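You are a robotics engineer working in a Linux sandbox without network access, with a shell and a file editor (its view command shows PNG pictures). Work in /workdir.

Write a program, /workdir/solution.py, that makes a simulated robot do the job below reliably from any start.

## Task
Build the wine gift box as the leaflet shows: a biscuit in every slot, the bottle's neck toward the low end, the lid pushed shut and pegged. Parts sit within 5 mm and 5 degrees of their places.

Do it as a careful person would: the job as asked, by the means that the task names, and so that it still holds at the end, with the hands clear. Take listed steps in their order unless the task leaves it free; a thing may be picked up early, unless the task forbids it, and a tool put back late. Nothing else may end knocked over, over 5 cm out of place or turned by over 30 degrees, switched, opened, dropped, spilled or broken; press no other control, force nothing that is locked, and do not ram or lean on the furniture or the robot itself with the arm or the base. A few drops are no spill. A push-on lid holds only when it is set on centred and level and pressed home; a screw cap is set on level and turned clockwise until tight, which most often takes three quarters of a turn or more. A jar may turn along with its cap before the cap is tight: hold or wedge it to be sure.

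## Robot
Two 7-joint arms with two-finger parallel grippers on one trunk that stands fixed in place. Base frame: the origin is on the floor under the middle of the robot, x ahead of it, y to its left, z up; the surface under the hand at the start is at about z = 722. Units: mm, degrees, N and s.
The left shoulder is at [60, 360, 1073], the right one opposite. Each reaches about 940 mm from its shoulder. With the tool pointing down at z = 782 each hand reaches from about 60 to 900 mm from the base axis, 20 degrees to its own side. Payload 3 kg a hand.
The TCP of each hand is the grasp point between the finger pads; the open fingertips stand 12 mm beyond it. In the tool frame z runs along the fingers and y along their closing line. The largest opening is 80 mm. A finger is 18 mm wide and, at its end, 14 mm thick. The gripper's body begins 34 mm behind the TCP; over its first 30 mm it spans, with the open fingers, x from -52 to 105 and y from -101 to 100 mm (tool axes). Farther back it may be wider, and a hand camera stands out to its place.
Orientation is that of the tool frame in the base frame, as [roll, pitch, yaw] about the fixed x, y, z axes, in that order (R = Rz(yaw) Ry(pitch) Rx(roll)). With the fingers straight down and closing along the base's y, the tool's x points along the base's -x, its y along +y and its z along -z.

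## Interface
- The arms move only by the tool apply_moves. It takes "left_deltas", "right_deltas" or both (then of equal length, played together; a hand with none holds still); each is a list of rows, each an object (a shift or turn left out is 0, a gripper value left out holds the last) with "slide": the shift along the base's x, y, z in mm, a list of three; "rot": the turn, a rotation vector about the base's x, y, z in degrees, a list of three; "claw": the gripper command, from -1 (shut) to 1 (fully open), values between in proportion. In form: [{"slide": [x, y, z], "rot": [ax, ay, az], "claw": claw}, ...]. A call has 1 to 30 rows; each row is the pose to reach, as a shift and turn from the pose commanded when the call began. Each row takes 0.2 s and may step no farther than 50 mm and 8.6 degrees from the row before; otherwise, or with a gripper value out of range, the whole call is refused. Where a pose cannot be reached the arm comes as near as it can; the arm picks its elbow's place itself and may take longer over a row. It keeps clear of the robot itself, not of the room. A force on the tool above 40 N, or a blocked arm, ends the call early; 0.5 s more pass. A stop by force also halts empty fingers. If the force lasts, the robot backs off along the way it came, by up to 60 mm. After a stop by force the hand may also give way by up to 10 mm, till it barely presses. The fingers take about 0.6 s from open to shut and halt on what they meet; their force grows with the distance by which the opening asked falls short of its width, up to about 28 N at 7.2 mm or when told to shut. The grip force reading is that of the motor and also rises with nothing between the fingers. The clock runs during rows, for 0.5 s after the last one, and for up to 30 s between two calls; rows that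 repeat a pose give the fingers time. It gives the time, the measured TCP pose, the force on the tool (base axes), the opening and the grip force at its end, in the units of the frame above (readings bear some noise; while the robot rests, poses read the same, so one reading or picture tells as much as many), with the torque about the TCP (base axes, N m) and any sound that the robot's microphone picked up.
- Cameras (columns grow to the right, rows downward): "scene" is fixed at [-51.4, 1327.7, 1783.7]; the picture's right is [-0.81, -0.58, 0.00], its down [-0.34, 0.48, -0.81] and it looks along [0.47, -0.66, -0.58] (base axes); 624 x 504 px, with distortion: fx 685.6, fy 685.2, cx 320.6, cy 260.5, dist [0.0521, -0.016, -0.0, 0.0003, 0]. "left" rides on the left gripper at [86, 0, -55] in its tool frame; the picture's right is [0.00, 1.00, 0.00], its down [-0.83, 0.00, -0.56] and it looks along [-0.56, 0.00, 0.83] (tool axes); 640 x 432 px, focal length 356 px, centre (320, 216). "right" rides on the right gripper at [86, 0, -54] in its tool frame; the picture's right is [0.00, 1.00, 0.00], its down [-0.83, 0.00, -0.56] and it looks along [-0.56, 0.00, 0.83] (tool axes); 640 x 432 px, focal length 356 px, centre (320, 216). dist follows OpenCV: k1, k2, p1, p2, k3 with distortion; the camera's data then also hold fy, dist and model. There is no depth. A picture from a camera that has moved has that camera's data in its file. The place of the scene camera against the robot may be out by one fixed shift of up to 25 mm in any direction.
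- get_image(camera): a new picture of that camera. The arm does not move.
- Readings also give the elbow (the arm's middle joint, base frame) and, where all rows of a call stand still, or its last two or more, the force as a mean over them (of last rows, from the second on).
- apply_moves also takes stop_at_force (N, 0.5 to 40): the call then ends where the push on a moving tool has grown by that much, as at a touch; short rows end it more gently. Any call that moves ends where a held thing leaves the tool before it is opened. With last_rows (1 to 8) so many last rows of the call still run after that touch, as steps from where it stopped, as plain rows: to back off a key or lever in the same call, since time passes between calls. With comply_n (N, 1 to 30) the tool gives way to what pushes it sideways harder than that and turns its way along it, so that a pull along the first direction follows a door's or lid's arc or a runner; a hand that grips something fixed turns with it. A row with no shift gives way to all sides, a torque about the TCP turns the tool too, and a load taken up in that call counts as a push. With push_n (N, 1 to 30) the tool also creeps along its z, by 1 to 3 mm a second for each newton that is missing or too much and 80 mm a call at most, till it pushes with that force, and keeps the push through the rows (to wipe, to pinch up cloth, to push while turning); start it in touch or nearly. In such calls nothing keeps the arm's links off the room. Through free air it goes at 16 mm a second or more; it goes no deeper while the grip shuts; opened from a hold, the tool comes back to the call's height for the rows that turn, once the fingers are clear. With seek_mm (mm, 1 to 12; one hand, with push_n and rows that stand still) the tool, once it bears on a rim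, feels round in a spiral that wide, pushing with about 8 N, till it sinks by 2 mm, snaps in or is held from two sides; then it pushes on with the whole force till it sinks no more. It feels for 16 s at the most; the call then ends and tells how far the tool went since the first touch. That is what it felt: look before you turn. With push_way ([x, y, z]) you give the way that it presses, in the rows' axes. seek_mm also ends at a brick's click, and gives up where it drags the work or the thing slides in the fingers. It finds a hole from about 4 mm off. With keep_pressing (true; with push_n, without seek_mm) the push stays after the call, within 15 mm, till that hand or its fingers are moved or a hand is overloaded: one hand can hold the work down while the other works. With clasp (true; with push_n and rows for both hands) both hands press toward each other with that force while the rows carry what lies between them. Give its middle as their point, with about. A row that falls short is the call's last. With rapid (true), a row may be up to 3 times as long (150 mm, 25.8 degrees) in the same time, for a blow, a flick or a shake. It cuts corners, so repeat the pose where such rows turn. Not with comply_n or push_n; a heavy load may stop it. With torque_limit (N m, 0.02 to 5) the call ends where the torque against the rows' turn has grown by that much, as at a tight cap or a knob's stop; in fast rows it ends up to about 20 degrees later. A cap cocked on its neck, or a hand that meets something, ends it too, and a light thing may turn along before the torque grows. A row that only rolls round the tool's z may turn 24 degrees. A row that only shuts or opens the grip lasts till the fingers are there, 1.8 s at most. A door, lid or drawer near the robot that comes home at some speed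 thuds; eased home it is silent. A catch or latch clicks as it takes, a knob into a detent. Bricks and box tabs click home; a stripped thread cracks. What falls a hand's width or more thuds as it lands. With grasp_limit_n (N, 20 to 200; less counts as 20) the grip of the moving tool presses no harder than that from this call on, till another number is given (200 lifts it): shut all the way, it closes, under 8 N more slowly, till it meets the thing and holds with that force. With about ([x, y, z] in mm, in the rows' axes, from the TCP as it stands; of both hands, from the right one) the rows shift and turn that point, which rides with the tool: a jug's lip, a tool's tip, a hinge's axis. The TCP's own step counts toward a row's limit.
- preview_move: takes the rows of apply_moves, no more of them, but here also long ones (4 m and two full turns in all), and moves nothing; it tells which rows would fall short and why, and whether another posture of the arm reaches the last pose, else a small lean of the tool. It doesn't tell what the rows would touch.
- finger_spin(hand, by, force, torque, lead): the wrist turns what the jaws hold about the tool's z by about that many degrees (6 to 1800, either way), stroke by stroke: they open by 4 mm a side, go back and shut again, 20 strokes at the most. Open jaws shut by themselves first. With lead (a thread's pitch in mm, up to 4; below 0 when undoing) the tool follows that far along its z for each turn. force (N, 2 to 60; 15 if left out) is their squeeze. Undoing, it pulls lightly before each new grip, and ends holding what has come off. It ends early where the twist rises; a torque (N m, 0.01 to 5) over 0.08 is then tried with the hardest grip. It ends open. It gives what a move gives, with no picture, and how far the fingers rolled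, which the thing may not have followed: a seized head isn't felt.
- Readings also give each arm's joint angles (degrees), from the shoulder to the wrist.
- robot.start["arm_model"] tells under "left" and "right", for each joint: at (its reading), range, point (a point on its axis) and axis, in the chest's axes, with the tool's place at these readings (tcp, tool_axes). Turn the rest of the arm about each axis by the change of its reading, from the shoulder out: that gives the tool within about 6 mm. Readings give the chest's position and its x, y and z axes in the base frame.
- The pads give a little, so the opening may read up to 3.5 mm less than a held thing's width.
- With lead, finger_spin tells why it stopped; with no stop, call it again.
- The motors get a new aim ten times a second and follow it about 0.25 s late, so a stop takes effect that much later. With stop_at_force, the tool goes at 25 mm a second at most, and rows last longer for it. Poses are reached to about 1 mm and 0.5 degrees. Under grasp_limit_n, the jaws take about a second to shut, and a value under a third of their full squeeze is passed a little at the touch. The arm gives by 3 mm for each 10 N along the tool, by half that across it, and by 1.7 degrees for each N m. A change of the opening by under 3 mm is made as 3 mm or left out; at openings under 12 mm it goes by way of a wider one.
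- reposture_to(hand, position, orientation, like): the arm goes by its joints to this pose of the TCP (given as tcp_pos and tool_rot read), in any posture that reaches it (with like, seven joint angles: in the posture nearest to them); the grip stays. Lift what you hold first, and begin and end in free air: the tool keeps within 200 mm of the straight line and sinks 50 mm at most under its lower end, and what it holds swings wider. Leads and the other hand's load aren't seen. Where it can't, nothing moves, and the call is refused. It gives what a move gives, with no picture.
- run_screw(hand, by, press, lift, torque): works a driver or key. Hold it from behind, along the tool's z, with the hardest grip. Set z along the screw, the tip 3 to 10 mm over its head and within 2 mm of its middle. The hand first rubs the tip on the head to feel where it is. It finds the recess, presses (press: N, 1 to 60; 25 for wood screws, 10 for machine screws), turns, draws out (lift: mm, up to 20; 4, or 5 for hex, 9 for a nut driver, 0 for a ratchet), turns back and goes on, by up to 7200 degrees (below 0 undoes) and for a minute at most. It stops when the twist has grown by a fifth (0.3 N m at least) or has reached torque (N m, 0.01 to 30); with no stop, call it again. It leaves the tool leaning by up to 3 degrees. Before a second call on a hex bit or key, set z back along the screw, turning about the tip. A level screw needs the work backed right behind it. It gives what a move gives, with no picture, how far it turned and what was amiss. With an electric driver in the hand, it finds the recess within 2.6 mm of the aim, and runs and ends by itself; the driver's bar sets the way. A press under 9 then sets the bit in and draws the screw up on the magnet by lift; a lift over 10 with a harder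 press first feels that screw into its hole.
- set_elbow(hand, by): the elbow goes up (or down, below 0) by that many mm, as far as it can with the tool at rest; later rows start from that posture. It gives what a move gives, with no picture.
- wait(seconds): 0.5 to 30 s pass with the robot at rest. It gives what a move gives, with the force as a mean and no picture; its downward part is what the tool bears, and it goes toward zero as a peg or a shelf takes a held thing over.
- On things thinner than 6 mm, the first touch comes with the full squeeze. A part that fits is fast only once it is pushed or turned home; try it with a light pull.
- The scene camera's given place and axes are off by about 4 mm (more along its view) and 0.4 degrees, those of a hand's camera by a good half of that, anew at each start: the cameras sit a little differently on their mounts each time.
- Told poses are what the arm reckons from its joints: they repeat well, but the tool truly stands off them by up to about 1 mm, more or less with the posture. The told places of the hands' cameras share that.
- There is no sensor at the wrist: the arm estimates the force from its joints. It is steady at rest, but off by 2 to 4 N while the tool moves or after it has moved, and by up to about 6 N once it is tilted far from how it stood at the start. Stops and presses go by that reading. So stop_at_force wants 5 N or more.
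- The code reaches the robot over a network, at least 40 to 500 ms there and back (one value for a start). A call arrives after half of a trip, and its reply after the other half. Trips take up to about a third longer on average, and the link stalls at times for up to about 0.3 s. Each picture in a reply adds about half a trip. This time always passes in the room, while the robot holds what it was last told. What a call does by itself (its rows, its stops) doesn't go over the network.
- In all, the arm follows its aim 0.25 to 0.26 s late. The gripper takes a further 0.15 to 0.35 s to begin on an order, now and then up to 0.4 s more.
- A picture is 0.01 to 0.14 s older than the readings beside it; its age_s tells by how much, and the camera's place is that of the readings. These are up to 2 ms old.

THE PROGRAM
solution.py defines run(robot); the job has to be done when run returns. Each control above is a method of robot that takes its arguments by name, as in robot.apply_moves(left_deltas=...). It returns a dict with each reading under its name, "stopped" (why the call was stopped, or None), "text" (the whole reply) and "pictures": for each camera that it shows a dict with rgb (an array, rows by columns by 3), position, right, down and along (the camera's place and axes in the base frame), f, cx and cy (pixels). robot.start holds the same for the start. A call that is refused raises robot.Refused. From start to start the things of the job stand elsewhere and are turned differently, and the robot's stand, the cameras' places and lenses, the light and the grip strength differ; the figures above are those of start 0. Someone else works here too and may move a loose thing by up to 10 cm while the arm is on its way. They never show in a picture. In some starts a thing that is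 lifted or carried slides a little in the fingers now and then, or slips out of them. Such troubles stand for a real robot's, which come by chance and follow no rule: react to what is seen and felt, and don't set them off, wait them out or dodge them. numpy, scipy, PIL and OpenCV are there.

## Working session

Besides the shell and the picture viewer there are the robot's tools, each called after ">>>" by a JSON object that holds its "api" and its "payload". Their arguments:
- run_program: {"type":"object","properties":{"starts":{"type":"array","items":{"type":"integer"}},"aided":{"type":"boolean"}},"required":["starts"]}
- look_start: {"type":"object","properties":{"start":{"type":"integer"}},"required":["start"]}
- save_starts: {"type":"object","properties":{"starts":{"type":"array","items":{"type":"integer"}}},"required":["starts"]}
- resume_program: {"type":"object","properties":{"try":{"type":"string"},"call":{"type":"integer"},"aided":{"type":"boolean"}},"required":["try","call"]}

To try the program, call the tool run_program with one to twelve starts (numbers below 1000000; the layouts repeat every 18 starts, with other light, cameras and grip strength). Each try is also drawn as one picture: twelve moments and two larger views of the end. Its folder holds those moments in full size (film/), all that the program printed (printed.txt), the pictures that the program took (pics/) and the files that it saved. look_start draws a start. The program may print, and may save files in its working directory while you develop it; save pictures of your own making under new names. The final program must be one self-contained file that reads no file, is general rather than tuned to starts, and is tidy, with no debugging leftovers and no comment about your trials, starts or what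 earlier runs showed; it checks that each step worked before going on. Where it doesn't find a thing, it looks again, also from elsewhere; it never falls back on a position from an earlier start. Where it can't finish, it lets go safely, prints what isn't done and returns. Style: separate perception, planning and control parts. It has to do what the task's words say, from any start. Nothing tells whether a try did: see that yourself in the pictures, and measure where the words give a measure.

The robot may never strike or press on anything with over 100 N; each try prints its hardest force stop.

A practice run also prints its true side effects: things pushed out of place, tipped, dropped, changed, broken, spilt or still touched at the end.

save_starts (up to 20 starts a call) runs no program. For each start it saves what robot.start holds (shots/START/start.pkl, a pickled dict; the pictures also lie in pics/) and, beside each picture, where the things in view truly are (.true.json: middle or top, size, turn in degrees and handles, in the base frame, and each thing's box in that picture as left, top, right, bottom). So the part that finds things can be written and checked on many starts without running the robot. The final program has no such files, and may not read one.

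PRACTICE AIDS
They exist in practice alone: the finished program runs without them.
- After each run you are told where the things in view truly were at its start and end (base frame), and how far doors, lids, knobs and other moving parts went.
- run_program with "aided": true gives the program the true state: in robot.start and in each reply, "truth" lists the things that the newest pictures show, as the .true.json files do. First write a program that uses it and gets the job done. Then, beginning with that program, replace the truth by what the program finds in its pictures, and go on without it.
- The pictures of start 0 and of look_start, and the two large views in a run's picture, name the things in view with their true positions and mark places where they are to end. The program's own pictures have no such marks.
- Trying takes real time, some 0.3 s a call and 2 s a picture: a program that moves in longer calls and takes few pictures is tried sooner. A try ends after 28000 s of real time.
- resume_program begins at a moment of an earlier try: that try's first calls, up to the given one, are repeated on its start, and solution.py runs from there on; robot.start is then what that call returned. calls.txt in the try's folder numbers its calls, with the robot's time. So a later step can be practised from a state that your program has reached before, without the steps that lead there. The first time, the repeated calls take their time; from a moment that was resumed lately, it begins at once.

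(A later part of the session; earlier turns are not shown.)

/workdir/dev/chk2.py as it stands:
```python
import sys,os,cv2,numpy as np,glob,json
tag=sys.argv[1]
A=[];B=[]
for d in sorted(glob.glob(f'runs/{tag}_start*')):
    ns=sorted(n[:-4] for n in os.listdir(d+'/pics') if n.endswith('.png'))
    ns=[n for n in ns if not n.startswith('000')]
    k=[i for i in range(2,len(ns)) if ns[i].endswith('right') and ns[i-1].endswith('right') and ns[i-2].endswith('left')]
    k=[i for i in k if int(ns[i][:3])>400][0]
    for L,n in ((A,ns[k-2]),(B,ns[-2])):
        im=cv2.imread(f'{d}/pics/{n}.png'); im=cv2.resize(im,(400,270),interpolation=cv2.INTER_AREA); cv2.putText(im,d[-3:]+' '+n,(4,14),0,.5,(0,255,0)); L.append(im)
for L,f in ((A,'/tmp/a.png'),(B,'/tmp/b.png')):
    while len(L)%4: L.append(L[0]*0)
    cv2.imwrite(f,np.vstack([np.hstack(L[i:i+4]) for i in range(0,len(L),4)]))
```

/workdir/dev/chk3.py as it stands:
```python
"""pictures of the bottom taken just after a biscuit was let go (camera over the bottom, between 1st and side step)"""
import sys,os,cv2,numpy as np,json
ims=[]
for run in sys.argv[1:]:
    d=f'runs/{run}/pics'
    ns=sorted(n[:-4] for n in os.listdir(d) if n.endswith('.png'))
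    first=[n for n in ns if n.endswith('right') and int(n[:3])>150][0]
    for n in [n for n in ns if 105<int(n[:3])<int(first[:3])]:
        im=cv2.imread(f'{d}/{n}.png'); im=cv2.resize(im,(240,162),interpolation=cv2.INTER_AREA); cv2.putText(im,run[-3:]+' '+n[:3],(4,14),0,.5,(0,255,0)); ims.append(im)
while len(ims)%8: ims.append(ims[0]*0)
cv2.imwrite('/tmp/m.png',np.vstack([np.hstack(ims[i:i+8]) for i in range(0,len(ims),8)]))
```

>>> {"api": "run_program", "payload": {"starts": [148,149,150,151,152,153,154,155,156,157,158,159]}}

```text
start 148: the program ran to its end; ended at 960 s after 516 calls; force stops 0; side effects: none; picture: runs/058_start148/film.png
truly, at the start (base frame, mm): beech biscuit middle [675.0, 305.0, 749.0], turned 0.0 degrees; beech biscuit middle [675.0, 271.0, 749.0], turned 0.0 degrees; beech biscuit middle [675.0, 237.0, 749.0], turned 0.0 degrees; beech biscuit middle [675.0, 203.0, 749.0], turned 0.0 degrees; beech biscuit middle [675.0, 169.0, 749.0], turned 0.0 degrees; beech biscuit middle [675.0, 135.0, 749.0], turned 0.0 degrees; trimmed box side middle [725.0, 384.0, 779.0], turned 0.0 degrees; trimmed box side middle [725.0, 439.0, 779.0], turned 0.0 degrees; tall box end middle [650.0, 498.0, 779.0], turned 0.0 degrees; low box end middle [800.0, 498.0, 771.0], turned 0.0 degrees; walnut body yoke middle [650.0, 555.0, 754.0], turned 0.0 degrees; walnut neck yoke middle [800.0, 555.0, 761.0], turned 0.0 degrees; small wine bottle middle [725.0, -25.0, 769.0], turned 0.0 degrees; thin pine lid middle [725.0, -145.0, 759.0], turned 0.0 degrees; red lid peg middle [561.0, 213.0, 738.0], turned -6.0 degrees; gift box parts board middle [725.0, 190.0, 743.0], turned -90.0 degrees
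truly, at the end (base frame, mm): trimmed box side middle [723.0, 190.0, 797.0], turned -90.0 degrees; trimmed box side middle [833.0, 190.0, 797.0], turned 90.0 degrees; tall box end middle [779.0, 325.0, 797.0], turned 0.0 degrees; low box end middle [778.0, 54.0, 789.0], turned 0.0 degrees; thin pine lid middle [778.0, 182.0, 838.0], turned -90.0 degrees; red lid peg middle [778.0, 54.0, 834.0], turned -6.0 degrees; gift box parts board middle [725.0, 190.0, 743.0], turned -90.0 degrees
The box is built.

start 149: the program ran to its end; ended at 1078 s after 544 calls; force stops 0; side effects: none; picture: runs/058_start149/film.png
truly, at the start (base frame, mm): beech biscuit middle [675.0, 305.0, 749.0], turned 0.0 degrees; beech biscuit middle [675.0, 271.0, 749.0], turned 0.0 degrees; beech biscuit middle [675.0, 237.0, 749.0], turned 0.0 degrees; beech biscuit middle [675.0, 203.0, 749.0], turned 0.0 degrees; beech biscuit middle [675.0, 169.0, 749.0], turned 0.0 degrees; beech biscuit middle [675.0, 135.0, 749.0], turned 0.0 degrees; trimmed box side middle [725.0, 384.0, 779.0], turned 0.0 degrees; trimmed box side middle [725.0, 439.0, 779.0], turned 0.0 degrees; tall box end middle [650.0, 498.0, 779.0], turned 0.0 degrees; low box end middle [800.0, 498.0, 771.0], turned 0.0 degrees; walnut body yoke middle [650.0, 555.0, 754.0], turned 0.0 degrees; walnut neck yoke middle [800.0, 555.0, 761.0], turned 0.0 degrees; small wine bottle middle [725.0, -25.0, 769.0], turned 0.0 degrees; thin pine lid middle [725.0, -145.0, 759.0], turned 0.0 degrees; red lid peg middle [594.0, 239.0, 750.0], turned -139.0 degrees; gift box parts board middle [725.0, 190.0, 743.0], turned -90.0 degrees
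truly, at the end (base frame, mm): trimmed box side middle [723.0, 189.0, 797.0], turned -90.0 degrees; trimmed box side middle [833.0, 190.0, 797.0], turned 90.0 degrees; tall box end middle [778.0, 326.0, 797.0], turned 0.0 degrees; low box end middle [779.0, 54.0, 789.0], turned 0.0 degrees; thin pine lid middle [778.0, 183.0, 838.0], turned -90.0 degrees; red lid peg middle [779.0, 54.0, 834.0], turned -141.0 degrees; gift box parts board middle [725.0, 190.0, 743.0], turned -90.0 degrees
Trying again: the neck yoke slipped out of the fingers.
The box is built.

start 150: the program ran to its end; ended at 984 s after 519 calls; force stops 0; side effects: none; picture: runs/058_start150/film.png
truly, at the start (base frame, mm): beech biscuit middle [675.0, 305.0, 749.0], turned 0.0 degrees; beech biscuit middle [675.0, 271.0, 749.0], turned 0.0 degrees; beech biscuit middle [675.0, 237.0, 749.0], turned 0.0 degrees; beech biscuit middle [675.0, 203.0, 749.0], turned 0.0 degrees; beech biscuit middle [675.0, 169.0, 749.0], turned 0.0 degrees; beech biscuit middle [675.0, 135.0, 749.0], turned 0.0 degrees; trimmed box side middle [725.0, 384.0, 779.0], turned 0.0 degrees; trimmed box side middle [725.0, 439.0, 779.0], turned 0.0 degrees; tall box end middle [650.0, 498.0, 779.0], turned 0.0 degrees; low box end middle [800.0, 498.0, 771.0], turned 0.0 degrees; walnut body yoke middle [650.0, 555.0, 754.0], turned 0.0 degrees; walnut neck yoke middle [800.0, 555.0, 761.0], turned 0.0 degrees; small wine bottle middle [725.0, -25.0, 769.0], turned 0.0 degrees; thin pine lid middle [725.0, -145.0, 759.0], turned 0.0 degrees; red lid peg middle [619.0, 156.0, 750.0], turned -57.0 degrees; gift box parts board middle [725.0, 190.0, 743.0], turned -90.0 degrees
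truly, at the end (base frame, mm): trimmed box side middle [722.0, 189.0, 797.0], turned -90.0 degrees; trimmed box side middle [832.0, 190.0, 797.0], turned 90.0 degrees; tall box end middle [777.0, 325.0, 797.0], turned 0.0 degrees; low box end middle [779.0, 54.0, 789.0], turned 0.0 degrees; thin pine lid middle [777.0, 182.0, 838.0], turned -89.0 degrees; red lid peg middle [778.0, 55.0, 834.0], turned -56.0 degrees; gift box parts board middle [725.0, 190.0, 743.0], turned -90.0 degrees
The box is built.

start 151: the program ran to its end; ended at 1051 s after 513 calls; force stops 0; side effects: none; picture: runs/058_start151/film.png
truly, at the start (base frame, mm): beech biscuit middle [675.0, 305.0, 749.0], turned 0.0 degrees; beech biscuit middle [675.0, 271.0, 749.0], turned 0.0 degrees; beech biscuit middle [675.0, 237.0, 749.0], turned 0.0 degrees; beech biscuit middle [675.0, 203.0, 749.0], turned 0.0 degrees; beech biscuit middle [675.0, 169.0, 749.0], turned 0.0 degrees; beech biscuit middle [675.0, 135.0, 749.0], turned 0.0 degrees; trimmed box side middle [725.0, 384.0, 779.0], turned 0.0 degrees; trimmed box side middle [725.0, 439.0, 779.0], turned 0.0 degrees; tall box end middle [650.0, 498.0, 779.0], turned 0.0 degrees; low box end middle [800.0, 498.0, 771.0], turned 0.0 degrees; walnut body yoke middle [650.0, 555.0, 754.0], turned 0.0 degrees; walnut neck yoke middle [800.0, 555.0, 761.0], turned 0.0 degrees; small wine bottle middle [725.0, -25.0, 769.0], turned 0.0 degrees; thin pine lid middle [725.0, -145.0, 759.0], turned 0.0 degrees; red lid peg middle [560.0, 193.0, 738.0], turned -136.0 degrees; gift box parts board middle [725.0, 190.0, 743.0], turned -90.0 degrees
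truly, at the end (base frame, mm): trimmed box side middle [724.0, 189.0, 797.0], turned -90.0 degrees; trimmed box side middle [834.0, 190.0, 797.0], turned 90.0 degrees; tall box end middle [779.0, 325.0, 797.0], turned 1.0 degrees; low box end middle [780.0, 54.0, 789.0], turned 0.0 degrees; thin pine lid middle [779.0, 181.0, 838.0], turned -90.0 degrees; red lid peg middle [780.0, 53.0, 834.0], turned -141.0 degrees; gift box parts board middle [725.0, 190.0, 743.0], turned -90.0 degrees
The box is built.

start 152: the program ran to its end; ended at 984 s after 516 calls; force stops 0; side effects: none; picture: runs/058_start152/film.png
truly, at the start (base frame, mm): beech biscuit middle [675.0, 305.0, 749.0], turned 0.0 degrees; beech biscuit middle [675.0, 271.0, 749.0], turned 0.0 degrees; beech biscuit middle [675.0, 237.0, 749.0], turned 0.0 degrees; beech biscuit middle [675.0, 203.0, 749.0], turned 0.0 degrees; beech biscuit middle [675.0, 169.0, 749.0], turned 0.0 degrees; beech biscuit middle [675.0, 135.0, 749.0], turned 0.0 degrees; trimmed box side middle [725.0, 384.0, 779.0], turned 0.0 degrees; trimmed box side middle [725.0, 439.0, 779.0], turned 0.0 degrees; tall box end middle [650.0, 498.0, 779.0], turned 0.0 degrees; low box end middle [800.0, 498.0, 771.0], turned 0.0 degrees; walnut body yoke middle [650.0, 555.0, 754.0], turned 0.0 degrees; walnut neck yoke middle [800.0, 555.0, 761.0], turned 0.0 degrees; small wine bottle middle [725.0, -25.0, 769.0], turned 0.0 degrees; thin pine lid middle [725.0, -145.0, 759.0], turned 0.0 degrees; red lid peg middle [567.0, 125.0, 750.0], turned -17.0 degrees
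truly, at the end (base frame, mm): trimmed box side middle [724.0, 190.0, 797.0], turned -90.0 degrees; trimmed box side middle [834.0, 190.0, 797.0], turned 90.0 degrees; tall box end middle [780.0, 325.0, 797.0], turned 0.0 degrees; low box end middle [779.0, 54.0, 789.0], turned 0.0 degrees; thin pine lid middle [779.0, 181.0, 838.0], turned -90.0 degrees; red lid peg middle [778.0, 53.0, 834.0], turned -16.0 degrees; gift box parts board middle [725.0, 190.0, 743.0], turned -90.0 degrees
The box is built.

start 153: the program ran to its end; ended at 994 s after 552 calls; force stops 0; side effects: none; picture: runs/058_start153/film.png
truly, at the start (base frame, mm): beech biscuit middle [675.0, 305.0, 749.0], turned 0.0 degrees; beech biscuit middle [675.0, 271.0, 749.0], turned 0.0 degrees; beech biscuit middle [675.0, 237.0, 749.0], turned 0.0 degrees; beech biscuit middle [675.0, 203.0, 749.0], turned 0.0 degrees; beech biscuit middle [675.0, 169.0, 749.0], turned 0.0 degrees; beech biscuit middle [675.0, 135.0, 749.0], turned 0.0 degrees; trimmed box side middle [725.0, 384.0, 779.0], turned 0.0 degrees; trimmed box side middle [725.0, 439.0, 779.0], turned 0.0 degrees; tall box end middle [650.0, 498.0, 779.0], turned 0.0 degrees; low box end middle [800.0, 498.0, 771.0], turned 0.0 degrees; walnut body yoke middle [650.0, 555.0, 754.0], turned 0.0 degrees; walnut neck yoke middle [800.0, 555.0, 761.0], turned 0.0 degrees; small wine bottle middle [725.0, -25.0, 769.0], turned 0.0 degrees; thin pine lid middle [725.0, -145.0, 759.0], turned 0.0 degrees; red lid peg middle [625.0, 122.0, 750.0], turned 6.0 degrees; gift box parts board middle [725.0, 190.0, 743.0], turned -90.0 degrees
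truly, at the end (base frame, mm): trimmed box side middle [723.0, 187.0, 797.0], turned -90.0 degrees; trimmed box side middle [834.0, 189.0, 797.0], turned 90.0 degrees; tall box end middle [778.0, 325.0, 797.0], turned 1.0 degrees; low box end middle [780.0, 53.0, 789.0], turned 0.0 degrees; thin pine lid middle [778.0, 181.0, 838.0], turned -90.0 degrees; red lid peg middle [779.0, 54.0, 834.0], turned 7.0 degrees; gift box parts board middle [725.0, 190.0, 743.0], turned -90.0 degrees
Trying again: the neck yoke slipped out of the fingers.
The box is built.

start 154: the program ran to its end; ended at 1095 s after 579 calls; force stops 0; side effects: none; picture: runs/058_start154/film.png
truly, at the start (base frame, mm): beech biscuit middle [675.0, 305.0, 749.0], turned 0.0 degrees; beech biscuit middle [675.0, 271.0, 749.0], turned 0.0 degrees; beech biscuit middle [675.0, 237.0, 749.0], turned 0.0 degrees; beech biscuit middle [675.0, 203.0, 749.0], turned 0.0 degrees; beech biscuit middle [675.0, 169.0, 749.0], turned 0.0 degrees; beech biscuit middle [675.0, 135.0, 749.0], turned 0.0 degrees; trimmed box side middle [725.0, 384.0, 779.0], turned 0.0 degrees; trimmed box side middle [725.0, 439.0, 779.0], turned 0.0 degrees; tall box end middle [650.0, 498.0, 779.0], turned 0.0 degrees; low box end middle [800.0, 498.0, 771.0], turned 0.0 degrees; walnut body yoke middle [650.0, 555.0, 754.0], turned 0.0 degrees; walnut neck yoke middle [800.0, 555.0, 761.0], turned 0.0 degrees; small wine bottle middle [725.0, -25.0, 769.0], turned 0.0 degrees; thin pine lid middle [725.0, -145.0, 759.0], turned 0.0 degrees; red lid peg middle [575.0, 131.0, 750.0], turned -133.0 degrees; gift box parts board middle [725.0, 190.0, 743.0], turned -90.0 degrees
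truly, at the end (base frame, mm): trimmed box side middle [724.0, 189.0, 797.0], turned -90.0 degrees; trimmed box side middle [835.0, 188.0, 797.0], turned 90.0 degrees; tall box end middle [781.0, 325.0, 797.0], turned 0.0 degrees; low box end middle [779.0, 54.0, 789.0], turned 0.0 degrees; thin pine lid middle [780.0, 182.0, 838.0], turned -91.0 degrees; red lid peg middle [779.0, 54.0, 834.0], turned -133.0 degrees; gift box parts board middle [725.0, 190.0, 743.0], turned -90.0 degrees
The box is built.

start 155: the program ran to its end; ended at 1073 s after 514 calls; force stops 0; side effects: none; picture: runs/058_start155/film.png
truly, at the start (base frame, mm): beech biscuit middle [675.0, 305.0, 749.0], turned 0.0 degrees; beech biscuit middle [675.0, 271.0, 749.0], turned 0.0 degrees; beech biscuit middle [675.0, 237.0, 749.0], turned 0.0 degrees; beech biscuit middle [675.0, 203.0, 749.0], turned 0.0 degrees; beech biscuit middle [675.0, 169.0, 749.0], turned 0.0 degrees; beech biscuit middle [675.0, 135.0, 749.0], turned 0.0 degrees; trimmed box side middle [725.0, 384.0, 779.0], turned 0.0 degrees; trimmed box side middle [725.0, 439.0, 779.0], turned 0.0 degrees; tall box end middle [650.0, 498.0, 779.0], turned 0.0 degrees; low box end middle [800.0, 498.0, 771.0], turned 0.0 degrees; walnut body yoke middle [650.0, 555.0, 754.0], turned 0.0 degrees; walnut neck yoke middle [800.0, 555.0, 761.0], turned 0.0 degrees; small wine bottle middle [725.0, -25.0, 769.0], turned 0.0 degrees; thin pine lid middle [725.0, -145.0, 759.0], turned 0.0 degrees; red lid peg middle [571.0, 189.0, 750.0], turned 152.0 degrees; gift box parts board middle [725.0, 190.0, 743.0], turned -90.0 degrees
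truly, at the end (base frame, mm): trimmed box side middle [724.0, 189.0, 797.0], turned -90.0 degrees; trimmed box side middle [835.0, 189.0, 797.0], turned 90.0 degrees; tall box end middle [780.0, 325.0, 797.0], turned 0.0 degrees; low box end middle [779.0, 54.0, 789.0], turned 0.0 degrees; thin pine lid middle [780.0, 182.0, 838.0], turned -90.0 degrees; red lid peg middle [780.0, 54.0, 834.0], turned 150.0 degrees; gift box parts board middle [725.0, 190.0, 743.0], turned -90.0 degrees
The box is built.

start 156: the program ran to its end; ended at 1005 s after 545 calls; force stops 0; side effects: none; picture: runs/058_start156/film.png
truly, at the start (base frame, mm): beech biscuit middle [675.0, 305.0, 749.0], turned 0.0 degrees; beech biscuit middle [675.0, 271.0, 749.0], turned 0.0 degrees; beech biscuit middle [675.0, 237.0, 749.0], turned 0.0 degrees; beech biscuit middle [675.0, 203.0, 749.0], turned 0.0 degrees; beech biscuit middle [675.0, 169.0, 749.0], turned 0.0 degrees; beech biscuit middle [675.0, 135.0, 749.0], turned 0.0 degrees; trimmed box side middle [725.0, 384.0, 779.0], turned 0.0 degrees; trimmed box side middle [725.0, 439.0, 779.0], turned 0.0 degrees; tall box end middle [650.0, 498.0, 779.0], turned 0.0 degrees; low box end middle [800.0, 498.0, 771.0], turned 0.0 degrees; walnut body yoke middle [650.0, 555.0, 754.0], turned 0.0 degrees; walnut neck yoke middle [800.0, 555.0, 761.0], turned 0.0 degrees; small wine bottle middle [725.0, -25.0, 769.0], turned 0.0 degrees; thin pine lid middle [725.0, -145.0, 759.0], turned 0.0 degrees; red lid peg middle [595.0, 289.0, 750.0], turned -47.0 degrees; gift box parts board middle [725.0, 190.0, 743.0], turned -90.0 degrees
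truly, at the end (base frame, mm): trimmed box side middle [722.0, 188.0, 797.0], turned -90.0 degrees; trimmed box side middle [832.0, 188.0, 797.0], turned 90.0 degrees; tall box end middle [777.0, 325.0, 797.0], turned 0.0 degrees; low box end middle [778.0, 54.0, 789.0], turned 0.0 degrees; thin pine lid middle [777.0, 183.0, 838.0], turned -90.0 degrees; red lid peg middle [778.0, 54.0, 834.0], turned -74.0 degrees; gift box parts board middle [725.0, 190.0, 743.0], turned -90.0 degrees
The box is built.

start 157: the program ran to its end; ended at 1080 s after 594 calls; force stops 0; side effects: none; picture: runs/058_start157/film.png
truly, at the start (base frame, mm): beech biscuit middle [675.0, 305.0, 749.0], turned 0.0 degrees; beech biscuit middle [675.0, 271.0, 749.0], turned 0.0 degrees; beech biscuit middle [675.0, 237.0, 749.0], turned 0.0 degrees; beech biscuit middle [675.0, 203.0, 749.0], turned 0.0 degrees; beech biscuit middle [675.0, 169.0, 749.0], turned 0.0 degrees; beech biscuit middle [675.0, 135.0, 749.0], turned 0.0 degrees; trimmed box side middle [725.0, 384.0, 779.0], turned 0.0 degrees; trimmed box side middle [725.0, 439.0, 779.0], turned 0.0 degrees; tall box end middle [650.0, 498.0, 779.0], turned 0.0 degrees; low box end middle [800.0, 498.0, 771.0], turned 0.0 degrees; walnut body yoke middle [650.0, 555.0, 754.0], turned 0.0 degrees; walnut neck yoke middle [800.0, 555.0, 761.0], turned 0.0 degrees; small wine bottle middle [725.0, -25.0, 769.0], turned 0.0 degrees; thin pine lid middle [725.0, -145.0, 759.0], turned 0.0 degrees; red lid peg middle [610.0, 72.0, 750.0], turned -28.0 degrees; gift box parts board middle [725.0, 190.0, 743.0], turned -90.0 degrees
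truly, at the end (base frame, mm): trimmed box side middle [723.0, 189.0, 797.0], turned -90.0 degrees; trimmed box side middle [833.0, 189.0, 797.0], turned 90.0 degrees; tall box end middle [778.0, 325.0, 797.0], turned 0.0 degrees; low box end middle [778.0, 54.0, 789.0], turned 0.0 degrees; thin pine lid middle [777.0, 182.0, 838.0], turned -90.0 degrees; red lid peg middle [777.0, 54.0, 834.0], turned -29.0 degrees; gift box parts board middle [725.0, 190.0, 743.0], turned -90.0 degrees
Trying again: the biscuit 5 slipped out of the fingers.
Trying again: the bottle slipped out of the fingers.
Trying again: the lid slipped out of the fingers.
The box is built.

start 158: the program ran to its end; ended at 1034 s after 555 calls; force stops 0; side effects: none; picture: runs/058_start158/film.png
truly, at the start (base frame, mm): beech biscuit middle [675.0, 305.0, 749.0], turned 0.0 degrees; beech biscuit middle [675.0, 271.0, 749.0], turned 0.0 degrees; beech biscuit middle [675.0, 237.0, 749.0], turned 0.0 degrees; beech biscuit middle [675.0, 203.0, 749.0], turned 0.0 degrees; beech biscuit middle [675.0, 169.0, 749.0], turned 0.0 degrees; beech biscuit middle [675.0, 135.0, 749.0], turned 0.0 degrees; trimmed box side middle [725.0, 384.0, 779.0], turned 0.0 degrees; trimmed box side middle [725.0, 439.0, 779.0], turned 0.0 degrees; tall box end middle [650.0, 498.0, 779.0], turned 0.0 degrees; low box end middle [800.0, 498.0, 771.0], turned 0.0 degrees; walnut body yoke middle [650.0, 555.0, 754.0], turned 0.0 degrees; walnut neck yoke middle [800.0, 555.0, 761.0], turned 0.0 degrees; small wine bottle middle [725.0, -25.0, 769.0], turned 0.0 degrees; thin pine lid middle [725.0, -145.0, 759.0], turned 0.0 degrees; red lid peg middle [596.0, 241.0,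 750.0], turned 77.0 degrees
truly, at the end (base frame, mm): trimmed box side middle [723.0, 191.0, 797.0], turned -90.0 degrees; trimmed box side middle [833.0, 190.0, 797.0], turned 90.0 degrees; tall box end middle [779.0, 326.0, 797.0], turned 0.0 degrees; low box end middle [778.0, 55.0, 789.0], turned 0.0 degrees; thin pine lid middle [778.0, 183.0, 838.0], turned -90.0 degrees; red lid peg middle [778.0, 54.0, 834.0], turned -77.0 degrees; gift box parts board middle [725.0, 190.0, 743.0], turned -90.0 degrees
Trying again: the peg slipped out of the fingers.
The box is built.

start 159: the program ran to its end; ended at 928 s after 515 calls; force stops 0; side effects: none; picture: runs/058_start159/film.png
truly, at the start (base frame, mm): beech biscuit middle [675.0, 305.0, 749.0], turned 0.0 degrees; beech biscuit middle [675.0, 271.0, 749.0], turned 0.0 degrees; beech biscuit middle [675.0, 237.0, 749.0], turned 0.0 degrees; beech biscuit middle [675.0, 203.0, 749.0], turned 0.0 degrees; beech biscuit middle [675.0, 169.0, 749.0], turned 0.0 degrees; beech biscuit middle [675.0, 135.0, 749.0], turned 0.0 degrees; trimmed box side middle [725.0, 384.0, 779.0], turned 0.0 degrees; trimmed box side middle [725.0, 439.0, 779.0], turned 0.0 degrees; tall box end middle [650.0, 498.0, 779.0], turned 0.0 degrees; low box end middle [800.0, 498.0, 771.0], turned 0.0 degrees; walnut body yoke middle [650.0, 555.0, 754.0], turned 0.0 degrees; walnut neck yoke middle [800.0, 555.0, 761.0], turned 0.0 degrees; small wine bottle middle [725.0, -25.0, 769.0], turned 0.0 degrees; thin pine lid middle [725.0, -145.0, 759.0], turned 0.0 degrees; red lid peg middle [619.0, 262.0, 750.0], turned 11.0 degrees; plywood offcut middle [102.0, 850.0, 749.0], turned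 3.0 degrees
truly, at the end (base frame, mm): trimmed box side middle [722.0, 189.0, 797.0], turned -90.0 degrees; trimmed box side middle [833.0, 190.0, 797.0], turned 90.0 degrees; tall box end middle [779.0, 326.0, 797.0], turned 0.0 degrees; low box end middle [777.0, 55.0, 789.0], turned 0.0 degrees; thin pine lid middle [777.0, 181.0, 838.0], turned -90.0 degrees; red lid peg middle [777.0, 54.0, 834.0], turned 11.0 degrees; gift box parts board middle [725.0, 190.0, 743.0], turned -90.0 degrees
The box is built.
```

```bash
cd /workdir && python3 dev/chk2.py 058; python3 - <<'EOF'
import os
for s in (154,155,156):
    d=f'/workdir/runs/058_start{s}/pics'
    print(s,' '.join(n[:3]+n[4] for n in sorted(os.listdir(d)) if n.endswith('png')))
EOF
cmp solution.py runs/058_start159/solution.py && echo same file
```

```text
154 000l 000r 000s 004l 006l 010l 014l 017l 021l 024l 028l 032l 035l 039l 042l 047l 050l 056r 061l 075l 078l 086l 089l 098l 101l 108l 111l 119l 123l 129l 133l 141l 144l 150l 154l 162l 165l 171l 175l 182l 186l 192l 195l 203l 206l 213l 216l 225l 228l 229r 230l 234l 235r 238l 239r 243l 244r 249l 258l 261l 262r 263l 266l 267r 271l 272r 276l 277r 281l 290l 293l 294r 298l 299r 302l 303r 306l 307r 311l 312r 316l 317r 319l 320r 324l 325r 328l 329r 333l 334r 339l 347l 351l 352r 355l 356r 359l 360r 363l 364r 368l 369r 374l 375r 379l 380r 384l 385r 389l 390r 394l 395r 399l 400r 404l 405r 409l 418l 421l 422r 425l 426r 429l 430r 433l 434r 439l 440r 444l 445r 453l 462l 465l 466r 469l 470r 473l 474r 477l 478r 483l 484r 488l 489r 493l 504l 505r 508l 509r 512l 513r 517l 518r 523r 532l 534l 537l 539l 560l 563l 575l 577l 589l 591l 594l 602l 605l 606r 609l 610r 614l 615r 619l 620r 624l 627l 630l
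155 000l 000r 000s 004l 006l 010l 014l 017l 021l 024l 028l 032l 035l 039l 043l 048l 051l 057r 062l 076l 079l 087l 090l 099l 102l 109l 112l 120l 124l 131l 134l 142l 145l 152l 155l 163l 166l 173l 176l 184l 187l 194l 197l 205l 208l 215l 218l 227l 230l 231r 232l 235l 236r 240l 241r 245l 246r 251l 260l 263l 264r 265l 268l 269r 272l 273r 278l 279r 283l 292l 295l 296r 299l 300r 303l 304r 308l 309r 312l 313r 317l 318r 322l 331l 334l 335r 338l 339r 343l 344r 347l 348r 351l 352r 356l 357r 362l 370l 373l 374r 378l 379r 382l 383r 386l 387r 391l 392r 397l 398r 402l 410l 414l 415r 418l 419r 422l 423r 426l 427r 431l 432r 437l 438r 442l 452l 453r 457l 458r 461l 462r 466l 467r 472r 482l 484l 487l 489l 508l 510l 523l 525l 528l 537l 540l 541r 544l 545r 548l 549r 553l 554r 558l 561l 565l
156 000l 000r 000s 004l 006l 010l 013l 017l 021l 024l 028l 032l 035l 039l 042l 047l 050l 056r 061l 075l 078l 086l 089l 098l 101l 108l 111l 119l 123l 129l 133l 141l 144l 150l 154l 162l 165l 171l 175l 182l 186l 192l 195l 203l 206l 213l 216l 225l 228l 229r 230l 233l 234r 237l 238r 243l 244r 248l 257l 261l 262r 263l 266l 267r 270l 271r 275l 276r 281l 289l 293l 294r 297l 298r 301l 302r 305l 306r 309l 310r 315l 316r 320l 329l 332l 333r 336l 337r 340l 341r 345l 346r 349l 350r 354l 355r 359l 368l 371l 372r 375l 376r 379l 380r 384l 385r 389l 390r 394l 395r 399l 408l 411l 412r 415l 416r 420l 421r 424l 425r 429l 430r 434l 435r 439l 450l 451r 454l 455r 457l 458r 461l 462r 467l 468r 473r 482l 485l 488l 490l 511l 513l 526l 528l 540l 542l 553l 555l 558l 567l 570l 571r 574l 575r 578l 579r 583l 584r 588l 591l 594l
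same file
```

View /tmp/a.png

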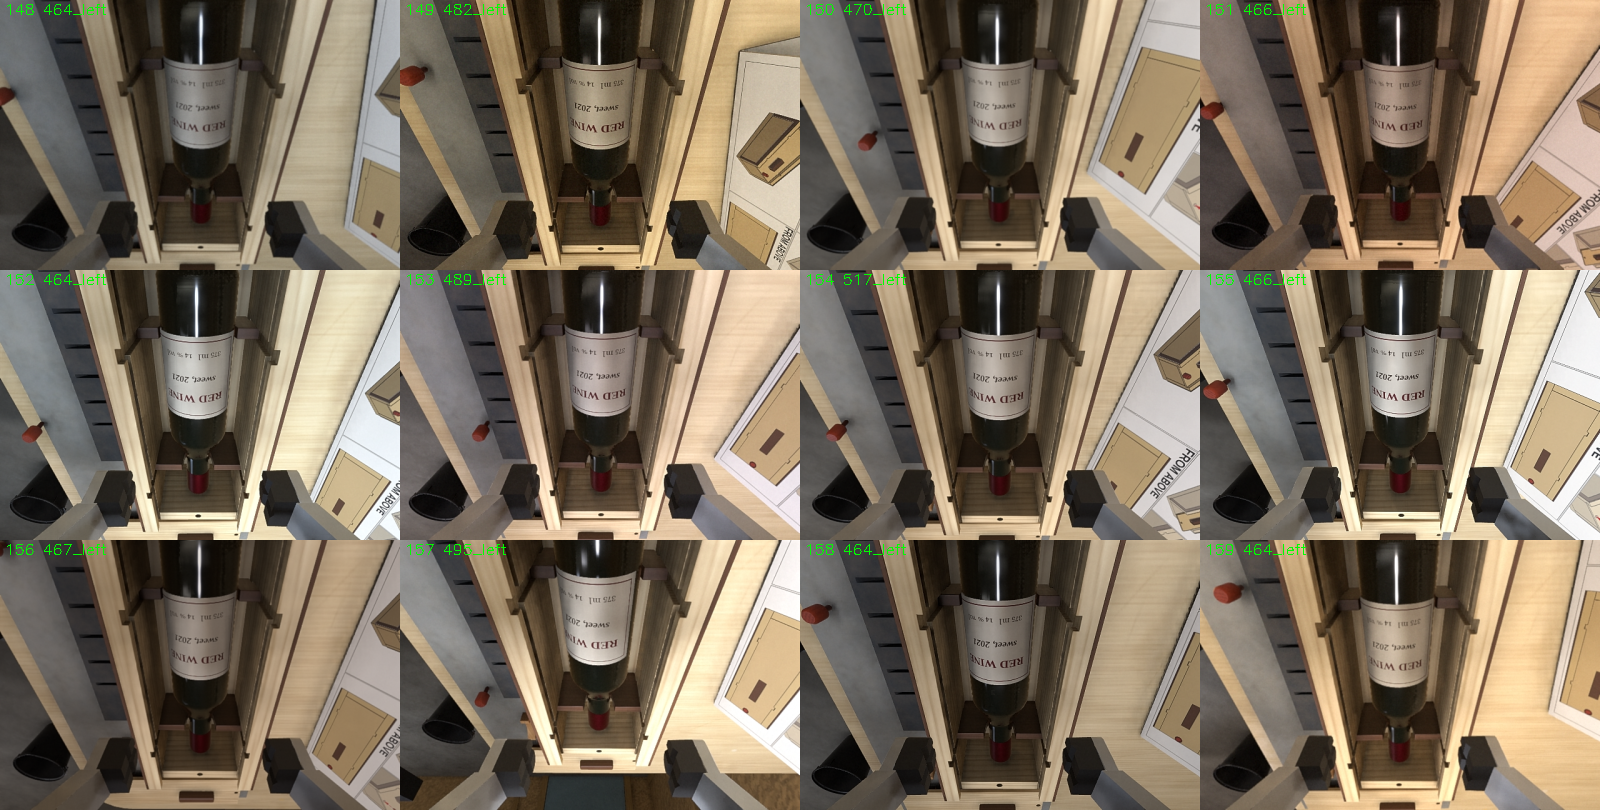

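View /tmp/b.png

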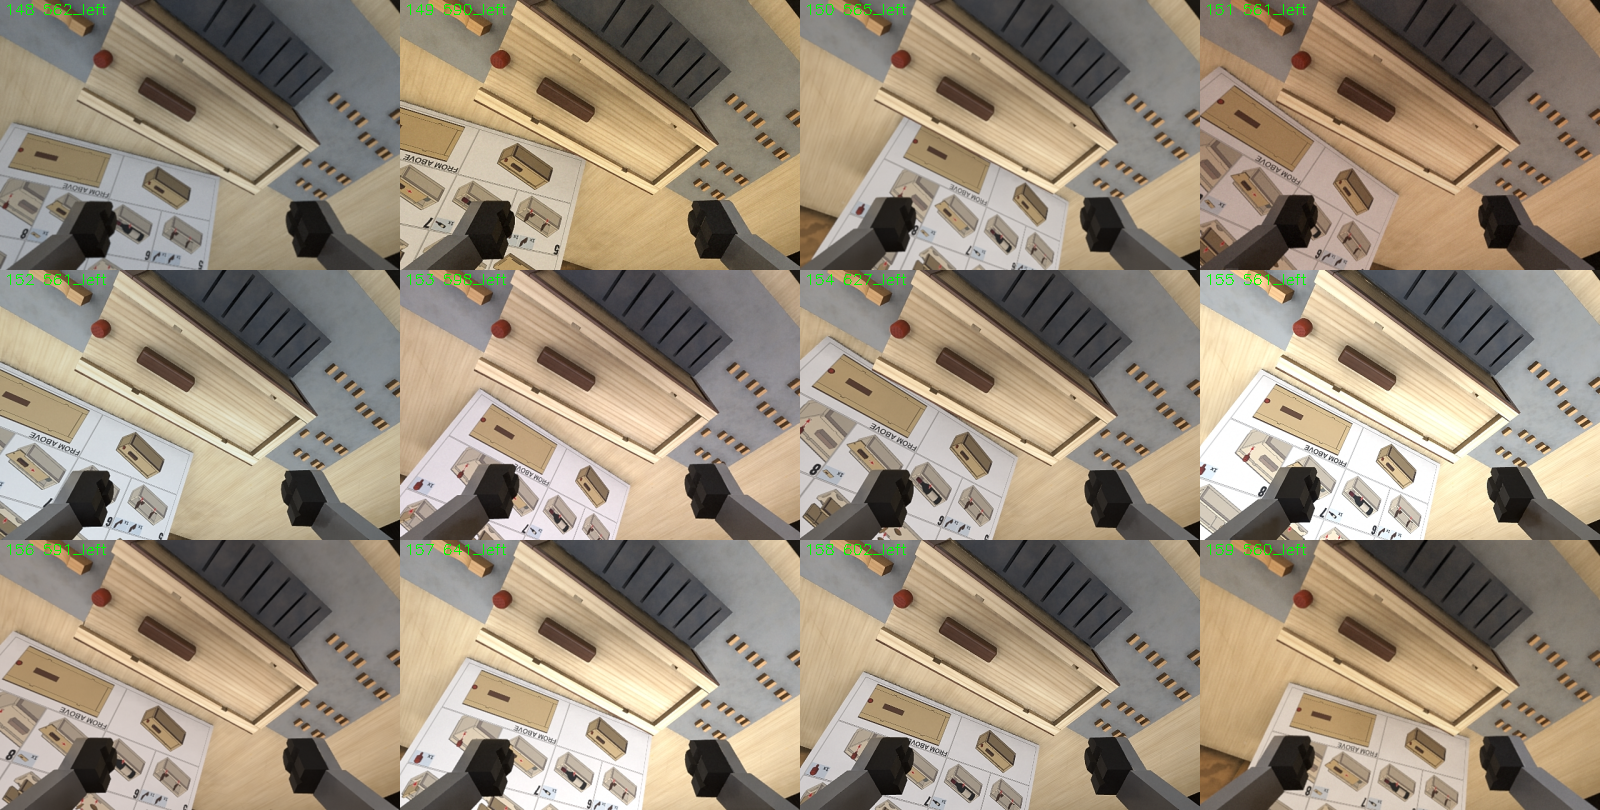

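```bash
cd /workdir && python3 dev/chk3.py 058_start157; cmp solution.py old/final_058.py && echo ok; grep -nE "open\(|pickle|truth|#D" solution.py | grep -v "\.open(\|def open"
```

```text
ok
```

View /tmp/m.png

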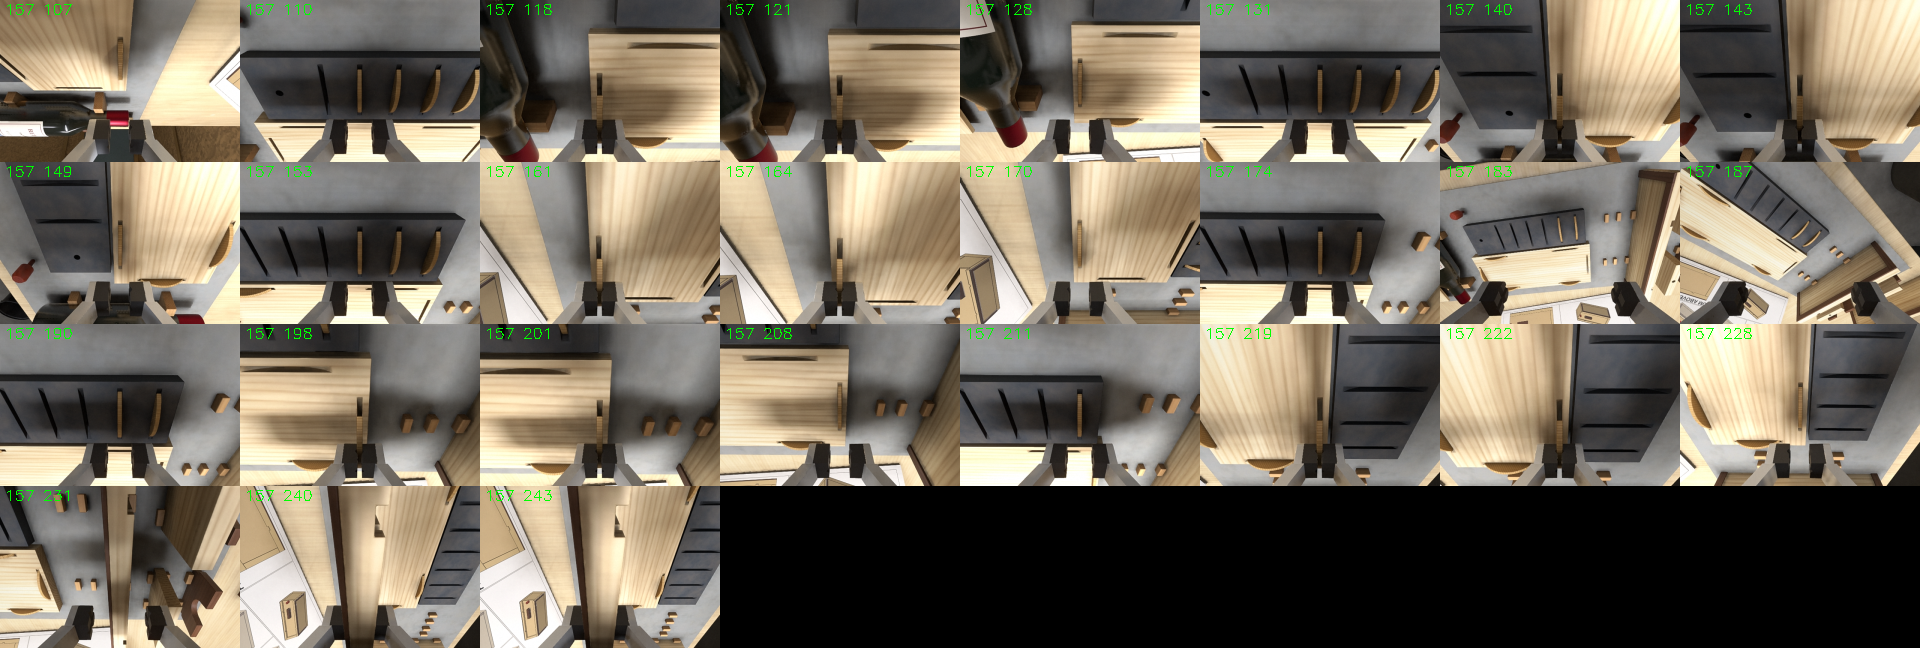

